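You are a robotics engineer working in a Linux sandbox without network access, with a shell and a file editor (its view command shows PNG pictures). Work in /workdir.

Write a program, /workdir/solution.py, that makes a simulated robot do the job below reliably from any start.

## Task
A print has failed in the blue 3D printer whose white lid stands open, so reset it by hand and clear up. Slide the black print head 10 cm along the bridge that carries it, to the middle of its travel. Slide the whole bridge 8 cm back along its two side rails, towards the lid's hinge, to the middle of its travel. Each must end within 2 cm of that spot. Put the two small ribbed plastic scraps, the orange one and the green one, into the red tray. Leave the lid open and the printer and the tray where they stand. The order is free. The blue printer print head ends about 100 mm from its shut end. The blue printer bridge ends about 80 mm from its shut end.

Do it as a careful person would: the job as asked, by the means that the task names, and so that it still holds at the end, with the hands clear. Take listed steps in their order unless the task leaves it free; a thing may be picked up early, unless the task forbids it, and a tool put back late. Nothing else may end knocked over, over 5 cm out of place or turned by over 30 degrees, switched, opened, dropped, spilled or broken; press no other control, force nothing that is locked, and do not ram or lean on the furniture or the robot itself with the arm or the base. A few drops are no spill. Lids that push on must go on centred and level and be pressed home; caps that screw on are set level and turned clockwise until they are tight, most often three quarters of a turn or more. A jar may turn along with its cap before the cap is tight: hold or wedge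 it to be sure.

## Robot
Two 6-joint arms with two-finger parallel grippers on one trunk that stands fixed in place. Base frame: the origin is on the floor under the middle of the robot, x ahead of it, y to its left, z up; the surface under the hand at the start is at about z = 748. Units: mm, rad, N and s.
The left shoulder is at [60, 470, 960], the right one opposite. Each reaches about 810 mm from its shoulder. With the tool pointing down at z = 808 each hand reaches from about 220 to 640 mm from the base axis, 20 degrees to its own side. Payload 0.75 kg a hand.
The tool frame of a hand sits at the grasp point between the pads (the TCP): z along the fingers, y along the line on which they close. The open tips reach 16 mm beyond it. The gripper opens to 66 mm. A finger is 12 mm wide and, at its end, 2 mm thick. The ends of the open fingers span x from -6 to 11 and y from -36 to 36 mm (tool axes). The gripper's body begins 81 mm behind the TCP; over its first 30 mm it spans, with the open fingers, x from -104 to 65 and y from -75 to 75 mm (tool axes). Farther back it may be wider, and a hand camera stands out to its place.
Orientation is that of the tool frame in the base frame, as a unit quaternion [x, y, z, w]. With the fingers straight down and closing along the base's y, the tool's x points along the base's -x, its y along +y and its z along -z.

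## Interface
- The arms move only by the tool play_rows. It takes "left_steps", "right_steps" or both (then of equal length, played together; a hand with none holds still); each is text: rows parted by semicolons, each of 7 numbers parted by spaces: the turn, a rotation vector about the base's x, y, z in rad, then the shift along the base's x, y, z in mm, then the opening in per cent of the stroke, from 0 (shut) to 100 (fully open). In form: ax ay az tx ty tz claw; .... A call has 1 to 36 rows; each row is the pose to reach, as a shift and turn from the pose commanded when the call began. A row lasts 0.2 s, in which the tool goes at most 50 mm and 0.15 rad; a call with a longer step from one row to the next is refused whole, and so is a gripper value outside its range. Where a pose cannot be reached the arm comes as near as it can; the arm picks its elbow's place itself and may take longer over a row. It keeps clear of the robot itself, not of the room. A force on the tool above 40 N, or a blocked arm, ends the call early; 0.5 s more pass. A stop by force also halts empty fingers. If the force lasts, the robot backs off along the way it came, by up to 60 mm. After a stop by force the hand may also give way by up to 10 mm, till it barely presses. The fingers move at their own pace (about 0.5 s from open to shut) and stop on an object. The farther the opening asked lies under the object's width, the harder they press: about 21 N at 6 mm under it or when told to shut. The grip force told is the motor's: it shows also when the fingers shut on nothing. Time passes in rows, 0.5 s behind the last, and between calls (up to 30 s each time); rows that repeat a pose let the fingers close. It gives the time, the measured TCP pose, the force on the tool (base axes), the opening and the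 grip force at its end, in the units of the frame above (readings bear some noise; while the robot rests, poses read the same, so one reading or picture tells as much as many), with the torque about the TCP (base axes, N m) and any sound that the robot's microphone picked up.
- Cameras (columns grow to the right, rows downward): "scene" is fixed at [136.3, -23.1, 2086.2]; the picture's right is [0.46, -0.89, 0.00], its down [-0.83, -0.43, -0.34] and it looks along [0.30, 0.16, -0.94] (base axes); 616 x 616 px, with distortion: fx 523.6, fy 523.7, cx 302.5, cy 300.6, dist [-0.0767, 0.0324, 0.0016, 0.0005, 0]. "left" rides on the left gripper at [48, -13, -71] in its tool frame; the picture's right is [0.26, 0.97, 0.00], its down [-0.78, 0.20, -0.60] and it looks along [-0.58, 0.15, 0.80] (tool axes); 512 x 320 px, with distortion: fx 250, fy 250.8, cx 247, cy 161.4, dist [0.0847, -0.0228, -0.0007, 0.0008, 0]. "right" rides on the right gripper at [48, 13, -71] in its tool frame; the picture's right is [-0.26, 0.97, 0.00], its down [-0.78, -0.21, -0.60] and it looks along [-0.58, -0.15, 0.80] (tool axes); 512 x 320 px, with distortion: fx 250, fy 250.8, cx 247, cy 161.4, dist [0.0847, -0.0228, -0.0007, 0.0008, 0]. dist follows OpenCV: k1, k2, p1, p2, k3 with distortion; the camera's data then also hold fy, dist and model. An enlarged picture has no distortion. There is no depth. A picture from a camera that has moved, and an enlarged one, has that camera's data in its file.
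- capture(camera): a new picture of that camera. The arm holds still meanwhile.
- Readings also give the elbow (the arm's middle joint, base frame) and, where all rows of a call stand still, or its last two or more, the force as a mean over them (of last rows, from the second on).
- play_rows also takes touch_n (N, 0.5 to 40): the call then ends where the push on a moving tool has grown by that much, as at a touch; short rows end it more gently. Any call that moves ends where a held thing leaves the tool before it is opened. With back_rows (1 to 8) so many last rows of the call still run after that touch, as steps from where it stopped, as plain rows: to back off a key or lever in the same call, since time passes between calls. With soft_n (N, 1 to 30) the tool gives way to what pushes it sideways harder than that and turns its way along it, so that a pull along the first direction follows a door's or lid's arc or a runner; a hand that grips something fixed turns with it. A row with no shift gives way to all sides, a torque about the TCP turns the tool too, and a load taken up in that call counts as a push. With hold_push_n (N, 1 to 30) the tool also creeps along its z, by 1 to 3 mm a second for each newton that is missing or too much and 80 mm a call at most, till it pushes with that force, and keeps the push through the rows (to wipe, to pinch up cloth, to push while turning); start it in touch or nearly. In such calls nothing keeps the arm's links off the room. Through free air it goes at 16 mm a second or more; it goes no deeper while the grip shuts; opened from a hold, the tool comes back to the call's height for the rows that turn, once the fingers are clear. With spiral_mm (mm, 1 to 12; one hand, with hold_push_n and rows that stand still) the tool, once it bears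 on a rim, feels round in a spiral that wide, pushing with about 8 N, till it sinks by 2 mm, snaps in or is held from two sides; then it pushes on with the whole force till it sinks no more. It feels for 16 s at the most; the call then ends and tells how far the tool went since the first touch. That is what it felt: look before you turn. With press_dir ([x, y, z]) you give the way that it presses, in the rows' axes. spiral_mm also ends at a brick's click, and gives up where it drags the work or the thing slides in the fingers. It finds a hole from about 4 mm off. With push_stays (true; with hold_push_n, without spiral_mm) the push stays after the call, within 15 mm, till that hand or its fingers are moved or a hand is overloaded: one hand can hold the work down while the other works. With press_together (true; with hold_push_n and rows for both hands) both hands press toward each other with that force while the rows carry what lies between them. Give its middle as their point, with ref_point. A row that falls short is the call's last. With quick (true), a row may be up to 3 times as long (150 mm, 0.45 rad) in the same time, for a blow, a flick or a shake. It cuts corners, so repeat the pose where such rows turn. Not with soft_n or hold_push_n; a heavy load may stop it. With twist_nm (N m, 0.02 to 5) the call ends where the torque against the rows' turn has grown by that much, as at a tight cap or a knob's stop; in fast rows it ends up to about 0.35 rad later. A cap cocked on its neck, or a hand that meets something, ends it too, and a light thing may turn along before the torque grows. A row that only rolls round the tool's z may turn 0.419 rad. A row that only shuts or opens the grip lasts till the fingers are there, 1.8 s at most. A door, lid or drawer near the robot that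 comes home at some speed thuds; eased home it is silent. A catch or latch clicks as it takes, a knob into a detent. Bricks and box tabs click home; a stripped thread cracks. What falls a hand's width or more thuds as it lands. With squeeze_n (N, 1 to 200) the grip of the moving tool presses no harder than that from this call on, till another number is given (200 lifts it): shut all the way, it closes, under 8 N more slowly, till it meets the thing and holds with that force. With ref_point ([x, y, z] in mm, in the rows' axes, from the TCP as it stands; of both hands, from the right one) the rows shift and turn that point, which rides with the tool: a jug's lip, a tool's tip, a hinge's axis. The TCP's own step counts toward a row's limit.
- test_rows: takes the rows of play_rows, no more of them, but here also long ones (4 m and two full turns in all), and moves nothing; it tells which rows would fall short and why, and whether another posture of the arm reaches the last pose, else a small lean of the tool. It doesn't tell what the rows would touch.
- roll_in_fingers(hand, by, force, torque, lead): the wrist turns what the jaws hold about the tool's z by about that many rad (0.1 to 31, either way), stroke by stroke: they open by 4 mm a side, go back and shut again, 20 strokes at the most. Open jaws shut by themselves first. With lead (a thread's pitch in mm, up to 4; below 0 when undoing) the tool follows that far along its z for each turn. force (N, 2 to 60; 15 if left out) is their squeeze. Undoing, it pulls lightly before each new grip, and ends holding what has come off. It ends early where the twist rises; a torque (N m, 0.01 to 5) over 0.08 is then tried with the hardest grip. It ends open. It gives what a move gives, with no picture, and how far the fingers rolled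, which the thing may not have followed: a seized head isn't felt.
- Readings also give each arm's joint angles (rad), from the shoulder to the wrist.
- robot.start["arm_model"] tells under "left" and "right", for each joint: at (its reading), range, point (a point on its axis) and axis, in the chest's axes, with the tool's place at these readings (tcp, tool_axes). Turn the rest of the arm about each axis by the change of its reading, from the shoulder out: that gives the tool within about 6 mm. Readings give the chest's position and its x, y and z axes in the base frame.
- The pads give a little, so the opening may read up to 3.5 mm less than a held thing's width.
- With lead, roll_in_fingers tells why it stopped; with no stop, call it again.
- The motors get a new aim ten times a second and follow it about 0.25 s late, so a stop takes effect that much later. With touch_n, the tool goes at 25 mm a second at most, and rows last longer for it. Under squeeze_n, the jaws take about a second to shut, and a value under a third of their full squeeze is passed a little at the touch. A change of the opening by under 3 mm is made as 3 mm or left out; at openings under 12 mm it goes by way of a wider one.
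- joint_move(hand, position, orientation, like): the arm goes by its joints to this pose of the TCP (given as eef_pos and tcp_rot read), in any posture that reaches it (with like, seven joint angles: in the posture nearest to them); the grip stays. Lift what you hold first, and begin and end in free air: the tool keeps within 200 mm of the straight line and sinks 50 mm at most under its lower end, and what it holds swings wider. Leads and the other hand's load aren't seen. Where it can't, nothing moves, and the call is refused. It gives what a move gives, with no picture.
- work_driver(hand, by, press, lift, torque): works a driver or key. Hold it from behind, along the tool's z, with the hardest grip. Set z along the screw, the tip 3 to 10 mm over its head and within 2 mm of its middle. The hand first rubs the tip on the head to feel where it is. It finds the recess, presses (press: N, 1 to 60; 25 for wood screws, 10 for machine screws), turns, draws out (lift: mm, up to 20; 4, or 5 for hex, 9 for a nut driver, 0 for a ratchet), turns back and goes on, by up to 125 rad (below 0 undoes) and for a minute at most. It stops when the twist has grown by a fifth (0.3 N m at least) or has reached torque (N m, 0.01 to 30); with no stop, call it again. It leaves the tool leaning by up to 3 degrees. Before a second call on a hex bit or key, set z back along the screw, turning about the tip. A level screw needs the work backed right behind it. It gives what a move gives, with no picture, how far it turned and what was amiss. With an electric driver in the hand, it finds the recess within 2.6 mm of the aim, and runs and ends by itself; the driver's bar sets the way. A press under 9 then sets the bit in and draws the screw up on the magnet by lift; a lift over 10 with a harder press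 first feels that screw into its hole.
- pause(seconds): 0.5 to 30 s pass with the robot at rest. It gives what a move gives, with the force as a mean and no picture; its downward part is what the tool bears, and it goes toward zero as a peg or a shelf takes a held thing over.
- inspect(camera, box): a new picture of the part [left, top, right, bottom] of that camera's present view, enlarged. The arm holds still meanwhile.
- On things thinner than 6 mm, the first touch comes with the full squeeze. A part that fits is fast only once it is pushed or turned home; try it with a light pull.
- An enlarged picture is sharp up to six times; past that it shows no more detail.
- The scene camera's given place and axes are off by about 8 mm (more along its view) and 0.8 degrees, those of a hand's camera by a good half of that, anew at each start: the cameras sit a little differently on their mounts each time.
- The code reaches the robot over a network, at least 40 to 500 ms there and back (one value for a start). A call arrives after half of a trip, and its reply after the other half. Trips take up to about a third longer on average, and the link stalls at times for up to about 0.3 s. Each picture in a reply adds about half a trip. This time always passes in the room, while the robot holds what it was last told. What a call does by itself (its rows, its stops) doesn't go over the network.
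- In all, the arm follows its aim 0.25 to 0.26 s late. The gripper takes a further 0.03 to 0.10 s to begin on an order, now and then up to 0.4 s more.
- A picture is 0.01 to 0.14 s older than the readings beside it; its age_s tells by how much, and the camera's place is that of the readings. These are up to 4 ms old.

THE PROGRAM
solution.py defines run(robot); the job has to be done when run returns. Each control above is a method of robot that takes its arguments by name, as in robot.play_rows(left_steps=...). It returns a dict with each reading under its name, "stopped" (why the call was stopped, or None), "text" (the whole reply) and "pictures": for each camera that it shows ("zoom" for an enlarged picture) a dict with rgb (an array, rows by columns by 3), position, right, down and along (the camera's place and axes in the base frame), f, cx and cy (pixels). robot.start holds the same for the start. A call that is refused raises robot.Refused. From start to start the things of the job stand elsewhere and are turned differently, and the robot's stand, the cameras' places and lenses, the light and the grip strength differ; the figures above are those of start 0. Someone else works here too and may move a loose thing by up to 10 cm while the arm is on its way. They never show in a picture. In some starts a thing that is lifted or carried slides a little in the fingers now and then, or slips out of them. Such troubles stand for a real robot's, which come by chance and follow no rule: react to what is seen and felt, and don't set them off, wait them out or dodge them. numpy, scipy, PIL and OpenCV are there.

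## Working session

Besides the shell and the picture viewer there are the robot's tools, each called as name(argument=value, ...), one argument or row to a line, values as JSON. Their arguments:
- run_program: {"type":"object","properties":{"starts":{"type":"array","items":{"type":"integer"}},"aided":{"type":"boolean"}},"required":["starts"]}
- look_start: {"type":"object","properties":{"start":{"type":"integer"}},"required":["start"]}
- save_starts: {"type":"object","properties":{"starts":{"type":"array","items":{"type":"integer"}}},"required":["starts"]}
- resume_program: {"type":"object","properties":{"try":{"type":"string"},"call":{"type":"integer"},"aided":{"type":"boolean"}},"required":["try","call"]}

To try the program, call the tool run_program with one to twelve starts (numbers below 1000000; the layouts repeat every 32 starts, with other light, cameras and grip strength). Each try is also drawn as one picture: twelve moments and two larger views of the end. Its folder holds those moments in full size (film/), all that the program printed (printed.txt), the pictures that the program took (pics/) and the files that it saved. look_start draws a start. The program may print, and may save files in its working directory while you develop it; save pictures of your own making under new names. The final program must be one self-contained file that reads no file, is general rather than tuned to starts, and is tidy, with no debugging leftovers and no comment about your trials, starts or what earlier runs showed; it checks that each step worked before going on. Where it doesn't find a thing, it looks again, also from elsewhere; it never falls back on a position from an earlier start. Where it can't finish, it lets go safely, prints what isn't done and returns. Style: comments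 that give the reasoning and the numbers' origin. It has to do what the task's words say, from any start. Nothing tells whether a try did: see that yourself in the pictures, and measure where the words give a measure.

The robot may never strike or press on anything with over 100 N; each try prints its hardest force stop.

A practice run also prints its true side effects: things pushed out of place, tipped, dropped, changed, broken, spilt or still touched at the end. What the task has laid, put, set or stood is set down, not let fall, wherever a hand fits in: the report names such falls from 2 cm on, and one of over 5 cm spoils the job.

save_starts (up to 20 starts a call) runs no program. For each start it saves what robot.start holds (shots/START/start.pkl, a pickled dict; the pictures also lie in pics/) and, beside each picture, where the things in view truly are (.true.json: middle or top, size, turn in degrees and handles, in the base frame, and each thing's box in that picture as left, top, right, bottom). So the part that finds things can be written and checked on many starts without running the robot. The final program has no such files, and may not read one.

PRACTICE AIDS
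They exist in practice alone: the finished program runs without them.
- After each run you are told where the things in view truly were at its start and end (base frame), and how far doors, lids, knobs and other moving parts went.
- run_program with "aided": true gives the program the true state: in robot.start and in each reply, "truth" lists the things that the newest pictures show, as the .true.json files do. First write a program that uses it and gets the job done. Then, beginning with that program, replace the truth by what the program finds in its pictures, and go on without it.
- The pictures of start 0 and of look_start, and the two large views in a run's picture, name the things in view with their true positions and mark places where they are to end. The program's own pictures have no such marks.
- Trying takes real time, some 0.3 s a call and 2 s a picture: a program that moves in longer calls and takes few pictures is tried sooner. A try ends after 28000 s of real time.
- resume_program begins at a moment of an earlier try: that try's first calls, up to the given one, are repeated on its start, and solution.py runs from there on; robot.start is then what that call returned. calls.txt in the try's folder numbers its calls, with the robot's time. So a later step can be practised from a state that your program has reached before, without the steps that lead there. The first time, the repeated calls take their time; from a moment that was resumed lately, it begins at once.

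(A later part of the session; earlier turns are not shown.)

run_program(
  starts=[536,537,538,539,540,541,542,543,548,558,560,567],
)

```text
start 536: the program ran to its end; ended at 199 s after 151 calls; force stops 0; side effects: none; picture: runs/034_start536/film.png
truly, at the start (base frame, mm): blue printer print head middle [676.0, 272.0, 1077.0], slid to 0.0 (shut 0.0, open 200.0); blue printer bridge middle [547.0, 266.0, 1083.0], slid to 160.0 (shut 0.0, open 165.0); support scrap middle [406.0, -125.0, 759.0], turned 155.0 degrees; reject tray middle [623.0, -219.0, 771.0], turned 3.0 degrees; support scrap middle [484.0, -253.0, 759.0], turned 124.0 degrees
truly, at the end (base frame, mm): blue printer print head middle [587.0, 193.0, 1076.0], slid to 89.4 (shut 0.0, open 200.0); blue printer bridge middle [548.0, 188.0, 1082.0], slid to 82.3 (shut 0.0, open 165.0); support scrap middle [595.0, -221.0, 763.0], turned -163.0 degrees; reject tray middle [627.0, -216.0, 771.0], turned 3.0 degrees; support scrap middle [641.0, -203.0, 763.0], turned 118.0 degrees; filament spool middle [384.0, 176.0, 898.0], turned -89.0 degrees; blue printer door middle [523.0, 340.0, 986.0], turned to 0.0 degrees (shut 0.0, open 110.0)
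truly, parts that move: blue printer print head slides from 0 (shut) to 200 (open) mm: 0 at the start, 0 to 90.7 on the way, 89.4 at the end; blue printer bridge slides from 0 (shut) to 165 (open) mm: 160 at the start, 82 to 160 on the way, 82.3 at the end; blue printer door turns from 0 (shut) to 110 (open) degrees: 0 at the start, 0 to 0 on the way, 0 at the end; blue printer lift frame slides from 0 (shut) to 144 (open) mm: 0.4 at the start, 0.4 to 1.6 on the way, 1.6 at the end; blue printer lid turns from 0 (shut) to 100 (open) degrees: 100 at the start, 100 to 100 on the way, 100 at the end; blue printer power switch turns from -12 (shut) to 12 (open) degrees: -12 at the start, -12 to -12 on the way, -12 at the end
Setback: the scrap is not in the fingers

start 537: the program ran to its end; ended at 187 s after 130 calls; force stops 0; side effects: none; picture: runs/034_start537/film.png
truly, at the start (base frame, mm): blue printer print head middle [659.0, 329.0, 1071.0], slid to 0.0 (shut 0.0, open 200.0); blue printer bridge middle [531.0, 316.0, 1077.0], slid to 160.0 (shut 0.0, open 165.0); support scrap middle [375.0, -278.0, 754.0], turned 123.0 degrees; reject tray middle [669.0, -110.0, 766.0], turned -147.0 degrees; support scrap middle [524.0, -245.0, 754.0], turned 141.0 degrees
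truly, at the end (base frame, mm): blue printer print head middle [564.0, 242.0, 1070.0], slid to 100.7 (shut 0.0, open 200.0); blue printer bridge middle [536.0, 235.0, 1076.0], slid to 79.5 (shut 0.0, open 165.0); support scrap middle [650.0, -119.0, 758.0], turned 123.0 degrees; reject tray middle [671.0, -108.0, 766.0], turned -147.0 degrees; support scrap middle [648.0, -151.0, 758.0], turned 157.0 degrees; filament spool middle [373.0, 218.0, 892.0], turned -86.0 degrees; blue printer door middle [502.0, 389.0, 981.0], turned to 0.0 degrees (shut 0.0, open 110.0)
truly, parts that move: blue printer print head slides from 0 (shut) to 200 (open) mm: 0 at the start, 0 to 102.4 on the way, 100.7 at the end; blue printer bridge slides from 0 (shut) to 165 (open) mm: 160 at the start, 79.5 to 160.5 on the way, 79.5 at the end; blue printer door turns from 0 (shut) to 110 (open) degrees: 0 at the start, 0 to 0 on the way, 0 at the end; blue printer lift frame slides from 0 (shut) to 144 (open) mm: 0.4 at the start, 0.4 to 1.7 on the way, 1.7 at the end; blue printer lid turns from 0 (shut) to 100 (open) degrees: 100 at the start, 100 to 100 on the way, 100 at the end; blue printer power switch turns from -12 (shut) to 12 (open) degrees: -12 at the start, -12 to -12 on the way, -12 at the end; blue printer stop button slides from 0 (shut) to 3 (open) mm: -0 at the start, -0 to -0 on the way, -0 at the end

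start 538: the program ran to its end; ended at 196 s after 133 calls; force stops 0; side effects: none; picture: runs/034_start538/film.png
truly, at the start (base frame, mm): blue printer print head middle [678.0, 683.0, 1073.0], slid to 0.0 (shut 0.0, open 200.0); blue printer bridge middle [551.0, 665.0, 1078.0], slid to 160.0 (shut 0.0, open 165.0); support scrap middle [422.0, 123.0, 755.0], turned 156.0 degrees; reject tray middle [669.0, 202.0, 767.0], turned -74.0 degrees; support scrap middle [493.0, 10.0, 755.0], turned -107.0 degrees; filament spool middle [397.0, 561.0, 893.0], turned -84.0 degrees; blue printer power switch middle [402.0, 726.0, 854.0], turned to -12.0 degrees (shut -12.0, open 12.0); blue printer door middle [519.0, 737.0, 982.0], turned to 0.0 degrees (shut 0.0, open 110.0)
truly, at the end (base frame, mm): blue printer print head middle [587.0, 590.0, 1071.0], slid to 100.9 (shut 0.0, open 200.0); blue printer bridge middle [559.0, 583.0, 1077.0], slid to 77.3 (shut 0.0, open 165.0); support scrap middle [677.0, 204.0, 759.0], turned -158.0 degrees; reject tray middle [666.0, 204.0, 767.0], turned -75.0 degrees; support scrap middle [638.0, 166.0, 759.0], turned -65.0 degrees
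truly, parts that move: blue printer print head slides from 0 (shut) to 200 (open) mm: 0 at the start, 0 to 100.9 on the way, 100.9 at the end; blue printer bridge slides from 0 (shut) to 165 (open) mm: 160 at the start, 77.3 to 160.7 on the way, 77.3 at the end; blue printer power switch turns from -12 (shut) to 12 (open) degrees: -12 at the start, -12 to -12 on the way, -12 at the end; blue printer door turns from 0 (shut) to 110 (open) degrees: 0 at the start, 0 to 0 on the way, 0 at the end; blue printer lid turns from 0 (shut) to 100 (open) degrees: 100 at the start, 100 to 100 on the way, 100 at the end; blue printer lift frame slides from 0 (shut) to 144 (open) mm: 0.4 at the start, 0.4 to 1.7 on the way, 1.7 at the end

start 539: the program ran to its end; ended at 226 s after 125 calls; force stops 0; side effects: none; picture: runs/034_start539/film.png
truly, at the start (base frame, mm): blue printer print head middle [692.0, 495.0, 1071.0], slid to 0.0 (shut 0.0, open 200.0); blue printer bridge middle [563.0, 498.0, 1077.0], slid to 160.0 (shut 0.0, open 165.0); support scrap middle [329.0, 13.0, 753.0], turned -32.0 degrees; reject tray middle [599.0, -39.0, 766.0], turned -179.0 degrees; support scrap middle [402.0, -76.0, 753.0], turned 103.0 degrees; blue printer lid middle [538.0, 204.0, 1264.0], turned to 100.0 degrees (shut 0.0, open 100.0); filament spool middle [394.0, 422.0, 892.0], turned -94.0 degrees; blue printer lift frame middle [592.0, 343.0, 1074.0], slid to 0.4 (shut 0.0, open 144.0); blue printer door middle [545.0, 575.0, 981.0], turned to 0.0 degrees (shut 0.0, open 110.0)
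truly, at the end (base frame, mm): blue printer print head middle [590.0, 421.0, 1070.0], slid to 97.7 (shut 0.0, open 200.0); blue printer bridge middle [558.0, 418.0, 1076.0], slid to 79.6 (shut 0.0, open 165.0); support scrap middle [554.0, -26.0, 757.0], turned -68.0 degrees; reject tray middle [599.0, -39.0, 766.0], turned -179.0 degrees; support scrap middle [609.0, -64.0, 757.0], turned 98.0 degrees; filament spool middle [394.0, 422.0, 892.0], turned -94.0 degrees
truly, parts that move: blue printer print head slides from 0 (shut) to 200 (open) mm: 0 at the start, 0 to 97.7 on the way, 97.7 at the end; blue printer bridge slides from 0 (shut) to 165 (open) mm: 160 at the start, 73 to 160 on the way, 79.6 at the end; blue printer lid turns from 0 (shut) to 100 (open) degrees: 100 at the start, 100 to 100 on the way, 100 at the end; blue printer lift frame slides from 0 (shut) to 144 (open) mm: 0.4 at the start, 0.4 to 1.9 on the way, 1.9 at the end; blue printer door turns from 0 (shut) to 110 (open) degrees: 0 at the start, 0 to 0 on the way, 0 at the end

start 540: the program ran to its end; ended at 201 s after 130 calls; force stops 0; side effects: none; picture: runs/034_start540/film.png
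truly, at the start (base frame, mm): blue printer print head middle [693.0, 357.0, 1076.0], slid to 0.0 (shut 0.0, open 200.0); blue printer bridge middle [565.0, 368.0, 1082.0], slid to 160.0 (shut 0.0, open 165.0); support scrap middle [388.0, -191.0, 758.0], turned -140.0 degrees; reject tray middle [594.0, -75.0, 770.0], turned -44.0 degrees; support scrap middle [481.0, -231.0, 758.0], turned 127.0 degrees
truly, at the end (base frame, mm): blue printer print head middle [587.0, 294.0, 1075.0], slid to 98.0 (shut 0.0, open 200.0); blue printer bridge middle [555.0, 293.0, 1081.0], slid to 84.6 (shut 0.0, open 165.0); support scrap middle [575.0, -68.0, 762.0], turned -134.0 degrees; reject tray middle [596.0, -75.0, 770.0], turned -45.0 degrees; support scrap middle [625.0, -89.0, 762.0], turned 108.0 degrees; filament spool middle [391.0, 301.0, 897.0], turned -97.0 degrees
truly, parts that move: blue printer print head slides from 0 (shut) to 200 (open) mm: 0 at the start, 0 to 98 on the way, 98 at the end; blue printer bridge slides from 0 (shut) to 165 (open) mm: 160 at the start, 79.1 to 160 on the way, 84.6 at the end; blue printer lid turns from 0 (shut) to 100 (open) degrees: 100 at the start, 100 to 100 on the way, 100 at the end; blue printer lift frame slides from 0 (shut) to 144 (open) mm: 0.4 at the start, 0.4 to 1.5 on the way, 1.5 at the end; blue printer door turns from 0 (shut) to 110 (open) degrees: 0 at the start, 0 to 0 on the way, 0 at the end

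start 541: the program ran to its end; ended at 243 s after 167 calls; force stops 0; side effects: none; picture: runs/034_start541/film.png
truly, at the start (base frame, mm): blue printer print head middle [679.0, 558.0, 1075.0], slid to 0.0 (shut 0.0, open 200.0); blue printer bridge middle [551.0, 543.0, 1081.0], slid to 160.0 (shut 0.0, open 165.0); support scrap middle [457.0, 29.0, 756.0], turned 67.0 degrees; reject tray middle [650.0, 116.0, 769.0], turned -86.0 degrees; support scrap middle [537.0, -113.0, 756.0], turned 34.0 degrees
truly, at the end (base frame, mm): blue printer print head middle [586.0, 471.0, 1074.0], slid to 99.7 (shut 0.0, open 200.0); blue printer bridge middle [557.0, 464.0, 1079.0], slid to 81.6 (shut 0.0, open 165.0); support scrap middle [626.0, 85.0, 760.0], turned 99.0 degrees; reject tray middle [649.0, 115.0, 769.0], turned -86.0 degrees; support scrap middle [613.0, 137.0, 760.0], turned 4.0 degrees; filament spool middle [394.0, 442.0, 895.0], turned -85.0 degrees
truly, parts that move: blue printer print head slides from 0 (shut) to 200 (open) mm: 0 at the start, 0 to 99.7 on the way, 99.7 at the end; blue printer bridge slides from 0 (shut) to 165 (open) mm: 160 at the start, 81.6 to 160.6 on the way, 81.6 at the end; blue printer lid turns from 0 (shut) to 100 (open) degrees: 100 at the start, 100 to 100 on the way, 100 at the end; blue printer lift frame slides from 0 (shut) to 144 (open) mm: 0.4 at the start, 0.4 to 1.8 on the way, 1.8 at the end; blue printer door turns from 0 (shut) to 110 (open) degrees: 0 at the start, 0 to 0 on the way, 0 at the end

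start 542: the program ran to its end; ended at 172 s after 126 calls; force stops 0; side effects: none; picture: runs/034_start542/film.png
truly, at the start (base frame, mm): blue printer print head middle [618.0, 366.0, 1072.0], slid to 0.0 (shut 0.0, open 200.0); blue printer bridge middle [490.0, 349.0, 1078.0], slid to 160.0 (shut 0.0, open 165.0); support scrap middle [403.0, -232.0, 753.0], turned 40.0 degrees; reject tray middle [643.0, -93.0, 766.0], turned -173.0 degrees; support scrap middle [552.0, -269.0, 753.0], turned -73.0 degrees; blue printer door middle [459.0, 421.0, 981.0], turned to 0.0 degrees (shut 0.0, open 110.0)
truly, at the end (base frame, mm): blue printer print head middle [528.0, 282.0, 1071.0], slid to 98.2 (shut 0.0, open 200.0); blue printer bridge middle [498.0, 274.0, 1076.0], slid to 85.0 (shut 0.0, open 165.0); support scrap middle [603.0, -85.0, 757.0], turned 19.0 degrees; reject tray middle [646.0, -91.0, 766.0], turned -173.0 degrees; support scrap middle [650.0, -124.0, 757.0], turned -101.0 degrees; filament spool middle [336.0, 245.0, 892.0], turned -84.0 degrees; blue printer door middle [459.0, 421.0, 981.0], turned to 0.0 degrees (shut 0.0, open 110.0)
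truly, parts that move: blue printer print head slides from 0 (shut) to 200 (open) mm: 0 at the start, 0 to 98.2 on the way, 98.2 at the end; blue printer bridge slides from 0 (shut) to 165 (open) mm: 160 at the start, 82 to 160 on the way, 85 at the end; blue printer door turns from 0 (shut) to 110 (open) degrees: 0 at the start, 0 to 0 on the way, 0 at the end; blue printer lift frame slides from 0 (shut) to 144 (open) mm: 0.4 at the start, 0.4 to 1.7 on the way, 1.7 at the end; blue printer power switch turns from -12 (shut) to 12 (open) degrees: -12 at the start, -12 to -12 on the way, -12 at the end; blue printer lid turns from 0 (shut) to 100 (open) degrees: 100 at the start, 100 to 100 on the way, 100 at the end; blue printer stop button slides from 0 (shut) to 3 (open) mm: -0 at the start, -0 to -0 on the way, -0 at the end

start 543: the program ran to its end; ended at 218 s after 131 calls; force stops 0; side effects: support scrap was let fall 2 cm into its place; picture: runs/034_start543/film.png
truly, at the start (base frame, mm): blue printer print head middle [673.0, 580.0, 1074.0], slid to 0.0 (shut 0.0, open 200.0); blue printer bridge middle [545.0, 564.0, 1080.0], slid to 160.0 (shut 0.0, open 165.0); support scrap middle [377.0, 198.0, 756.0], turned 33.0 degrees; reject tray middle [649.0, 103.0, 768.0], turned 148.0 degrees; support scrap middle [486.0, 48.0, 756.0], turned -106.0 degrees; blue printer lid middle [565.0, 269.0, 1266.0], turned to 100.0 degrees (shut 0.0, open 100.0); filament spool middle [389.0, 463.0, 894.0], turned -85.0 degrees; blue printer lift frame middle [597.0, 415.0, 1077.0], slid to 0.4 (shut 0.0, open 144.0)
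truly, at the end (base frame, mm): blue printer print head middle [591.0, 490.0, 1072.0], slid to 90.0 (shut 0.0, open 200.0); blue printer bridge middle [552.0, 482.0, 1078.0], slid to 77.8 (shut 0.0, open 165.0); support scrap middle [606.0, 110.0, 760.0], turned 2.0 degrees; reject tray middle [651.0, 97.0, 768.0], turned 149.0 degrees; support scrap middle [607.0, 147.0, 760.0], turned -80.0 degrees; filament spool middle [389.0, 463.0, 894.0], turned -85.0 degrees
truly, parts that move: blue printer print head slides from 0 (shut) to 200 (open) mm: 0 at the start, 0 to 90 on the way, 90 at the end; blue printer bridge slides from 0 (shut) to 165 (open) mm: 160 at the start, 73.5 to 160 on the way, 77.8 at the end; blue printer lid turns from 0 (shut) to 100 (open) degrees: 100 at the start, 100 to 100 on the way, 100 at the end; blue printer lift frame slides from 0 (shut) to 144 (open) mm: 0.4 at the start, 0.4 to 2.5 on the way, 2.5 at the end; blue printer door turns from 0 (shut) to 110 (open) degrees: 0 at the start, 0 to 0 on the way, 0 at the end

start 548: the program ran to its end; ended at 180 s after 125 calls; force stops 1, the hardest at 40 N; side effects: none; picture: runs/034_start548/film.png
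truly, at the start (base frame, mm): blue printer print head middle [682.0, 594.0, 1082.0], slid to 0.0 (shut 0.0, open 200.0); blue printer bridge middle [553.0, 582.0, 1088.0], slid to 160.0 (shut 0.0, open 165.0); support scrap middle [367.0, 64.0, 764.0], turned 53.0 degrees; reject tray middle [650.0, 107.0, 776.0], turned 106.0 degrees; support scrap middle [464.0, 72.0, 764.0], turned -82.0 degrees; blue printer lid middle [564.0, 286.0, 1274.0], turned to 100.0 degrees (shut 0.0, open 100.0); filament spool middle [395.0, 485.0, 902.0], turned -87.0 degrees; blue printer lift frame middle [601.0, 430.0, 1085.0], slid to 0.4 (shut 0.0, open 144.0)
truly, at the end (base frame, mm): blue printer print head middle [583.0, 510.0, 1081.0], slid to 103.8 (shut 0.0, open 200.0); blue printer bridge middle [558.0, 504.0, 1086.0], slid to 81.9 (shut 0.0, open 165.0); support scrap middle [610.0, 129.0, 768.0], turned -4.0 degrees; reject tray middle [650.0, 107.0, 776.0], turned 106.0 degrees; support scrap middle [632.0, 60.0, 768.0], turned -92.0 degrees; filament spool middle [395.0, 485.0, 902.0], turned -87.0 degrees
truly, parts that move: blue printer print head slides from 0 (shut) to 200 (open) mm: 0 at the start, 0 to 103.8 on the way, 103.8 at the end; blue printer bridge slides from 0 (shut) to 165 (open) mm: 160 at the start, 81.9 to 161 on the way, 81.9 at the end; blue printer lid turns from 0 (shut) to 100 (open) degrees: 100 at the start, 100 to 100 on the way, 100 at the end; blue printer lift frame slides from 0 (shut) to 144 (open) mm: 0.4 at the start, 0.4 to 1.6 on the way, 1.6 at the end; blue printer door turns from 0 (shut) to 110 (open) degrees: 0 at the start, 0 to 0 on the way, 0 at the end
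Setback: stopped in row 2 (left hand): the force on the tool passed its limit at 40 N (the readings are from after the stop); the commanded pose is now the measured one

start 558: the program ran to its end; ended at 195 s after 135 calls; force stops 0; side effects: none; picture: runs/034_start558/film.png
truly, at the start (base frame, mm): blue printer print head middle [653.0, 534.0, 1067.0], slid to 0.0 (shut 0.0, open 200.0); blue printer bridge middle [524.0, 522.0, 1073.0], slid to 160.0 (shut 0.0, open 165.0); support scrap middle [413.0, -62.0, 748.0], turned -87.0 degrees; reject tray middle [530.0, 115.0, 761.0], turned 86.0 degrees; support scrap middle [524.0, -45.0, 748.0], turned 68.0 degrees; blue printer door middle [496.0, 595.0, 976.0], turned to 0.0 degrees (shut 0.0, open 110.0)
truly, at the end (base frame, mm): blue printer print head middle [562.0, 448.0, 1066.0], slid to 95.5 (shut 0.0, open 200.0); blue printer bridge middle [529.0, 441.0, 1071.0], slid to 78.8 (shut 0.0, open 165.0); support scrap middle [523.0, 114.0, 752.0], turned -71.0 degrees; reject tray middle [531.0, 112.0, 761.0], turned 87.0 degrees; support scrap middle [509.0, 51.0, 752.0], turned 65.0 degrees; filament spool middle [366.0, 425.0, 887.0], turned -87.0 degrees
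truly, parts that move: blue printer print head slides from 0 (shut) to 200 (open) mm: 0 at the start, 0 to 95.5 on the way, 95.5 at the end; blue printer bridge slides from 0 (shut) to 165 (open) mm: 160 at the start, 75.4 to 160 on the way, 78.8 at the end; blue printer door turns from 0 (shut) to 110 (open) degrees: 0 at the start, 0 to 0 on the way, 0 at the end; blue printer lid turns from 0 (shut) to 100 (open) degrees: 100 at the start, 100 to 100 on the way, 100 at the end; blue printer lift frame slides from 0 (shut) to 144 (open) mm: 0.4 at the start, 0.4 to 1.8 on the way, 1.8 at the end

start 560: the program ran to its end; ended at 202 s after 131 calls; force stops 0; side effects: support scrap was let fall 2 cm into its place; picture: runs/034_start560/film.png
truly, at the start (base frame, mm): blue printer print head middle [683.0, 326.0, 1070.0], slid to 0.0 (shut 0.0, open 200.0); blue printer bridge middle [554.0, 328.0, 1075.0], slid to 160.0 (shut 0.0, open 165.0); support scrap middle [450.0, -180.0, 752.0], turned -12.0 degrees; reject tray middle [661.0, -141.0, 764.0], turned -73.0 degrees; support scrap middle [513.0, -216.0, 752.0], turned -151.0 degrees
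truly, at the end (base frame, mm): blue printer print head middle [579.0, 254.0, 1068.0], slid to 100.2 (shut 0.0, open 200.0); blue printer bridge middle [550.0, 250.0, 1074.0], slid to 81.9 (shut 0.0, open 165.0); support scrap middle [669.0, -156.0, 756.0], turned 17.0 degrees; reject tray middle [663.0, -140.0, 764.0], turned -73.0 degrees; support scrap middle [635.0, -105.0, 756.0], turned -168.0 degrees; filament spool middle [385.0, 250.0, 890.0], turned -93.0 degrees
truly, parts that move: blue printer print head slides from 0 (shut) to 200 (open) mm: 0 at the start, 0 to 101.8 on the way, 100.2 at the end; blue printer bridge slides from 0 (shut) to 165 (open) mm: 160 at the start, 81.9 to 160.2 on the way, 81.9 at the end; blue printer door turns from 0 (shut) to 110 (open) degrees: 0 at the start, 0 to 0 on the way, 0 at the end; blue printer lift frame slides from 0 (shut) to 144 (open) mm: 0.4 at the start, 0.4 to 1.7 on the way, 1.7 at the end; blue printer lid turns from 0 (shut) to 100 (open) degrees: 100 at the start, 100 to 100 on the way, 100 at the end

start 567: the program ran to its end; ended at 176 s after 122 calls; force stops 0; side effects: none; picture: runs/034_start567/film.png
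truly, at the start (base frame, mm): blue printer print head middle [670.0, 580.0, 1067.0], slid to 0.0 (shut 0.0, open 200.0); blue printer bridge middle [541.0, 571.0, 1073.0], slid to 160.0 (shut 0.0, open 165.0); support scrap middle [397.0, -8.0, 750.0], turned -17.0 degrees; reject tray middle [599.0, 68.0, 762.0], turned -152.0 degrees; support scrap middle [444.0, 172.0, 750.0], turned 34.0 degrees; blue printer power switch middle [398.0, 643.0, 849.0], turned to -12.0 degrees (shut -12.0, open 12.0); blue printer door middle [516.0, 645.0, 977.0], turned to 0.0 degrees (shut 0.0, open 110.0)
truly, at the end (base frame, mm): blue printer print head middle [584.0, 498.0, 1066.0], slid to 89.1 (shut 0.0, open 200.0); blue printer bridge middle [544.0, 493.0, 1072.0], slid to 81.6 (shut 0.0, open 165.0); support scrap middle [556.0, 50.0, 754.0], turned 10.0 degrees; reject tray middle [597.0, 72.0, 762.0], turned -153.0 degrees; support scrap middle [551.0, 100.0, 754.0], turned -16.0 degrees; filament spool middle [380.0, 479.0, 888.0], turned -88.0 degrees
truly, parts that move: blue printer print head slides from 0 (shut) to 200 (open) mm: 0 at the start, 0 to 89.1 on the way, 89.1 at the end; blue printer bridge slides from 0 (shut) to 165 (open) mm: 160 at the start, 80 to 160 on the way, 81.6 at the end; blue printer power switch turns from -12 (shut) to 12 (open) degrees: -12 at the start, -12 to -12 on the way, -12 at the end; blue printer door turns from 0 (shut) to 110 (open) degrees: 0 at the start, 0 to 0 on the way, 0 at the end; blue printer lid turns from 0 (shut) to 100 (open) degrees: 98.5 at the start, 98.5 to 98.6 on the way, 98.6 at the end; blue printer lift frame slides from 0 (shut) to 144 (open) mm: 0.5 at the start, 0.5 to 1.5 on the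 way, 1.5 at the end
```

```bash
cd /workdir && ls -la solution.py && wc -l solution.py && python3 -m py_compile solution.py && echo compiled && ls && grep -nE "open\(|pickle|truth|imwrite|\.save\(|DEBUG" solution.py; ls -dt */ | head; ls -t tries 2>/dev/null | head -15
```

```text
-rw-r--r-- 1 agent agent 67978 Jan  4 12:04 solution.py
1316 solution.py
compiled
__pycache__
brief.sh
build.sh
dev
pics
runs
shots
show.sh
solution.py
src
start0
view
__pycache__/
runs/
dev/
src/
shots/
view/
pics/
start0/
```

```bash
cd /workdir && ls -t runs | head -15; d=$(ls -dt runs/* | head -1); ls -la $d | head -30
```

```text
034_start539
034_start536
034_start541
034_start537
034_start540
034_start560
034_start548
034_start543
034_start542
034_start538
034_start558
034_start567
033_start528
032_start528
031_start535
total 1040
drwxr-xr-x   4 agent agent   4096 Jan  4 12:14 .
drwxr-xr-x 168 agent agent   4096 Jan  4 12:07 ..
-rw-r--r--   1 agent agent   2535 Jan  1  1970 calls.txt
drwxr-xr-x   2 agent agent   4096 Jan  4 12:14 film
-rw-r--r--   1 agent agent 973650 Jan  1  1970 film.png
drwxr-xr-x   2 agent agent   4096 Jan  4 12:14 pics
-rw-r--r--   1 agent agent      0 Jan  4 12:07 printed.txt
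-rw-r--r--   1 agent agent  67978 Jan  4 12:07 solution.py
```

```bash
cd /workdir && for d in runs/034_*; do cmp -s solution.py $d/solution.py && echo -n "$d same; printed: " && cat $d/printed.txt | tr '\n' '|' && echo; done
```

```text
runs/034_start536 same; printed: Setback: the scrap is not in the fingers|
runs/034_start537 same; printed: 
runs/034_start538 same; printed: 
runs/034_start539 same; printed: 
runs/034_start540 same; printed: 
runs/034_start541 same; printed: 
runs/034_start542 same; printed: 
runs/034_start543 same; printed: 
runs/034_start548 same; printed: Setback: stopped in row 2 (left hand): the force on the tool passed its limit at 40 N (the readings are from after the stop); the commanded pose is now the measured one|
runs/034_start558 same; printed: 
runs/034_start560 same; printed: 
runs/034_start567 same; printed: 
```

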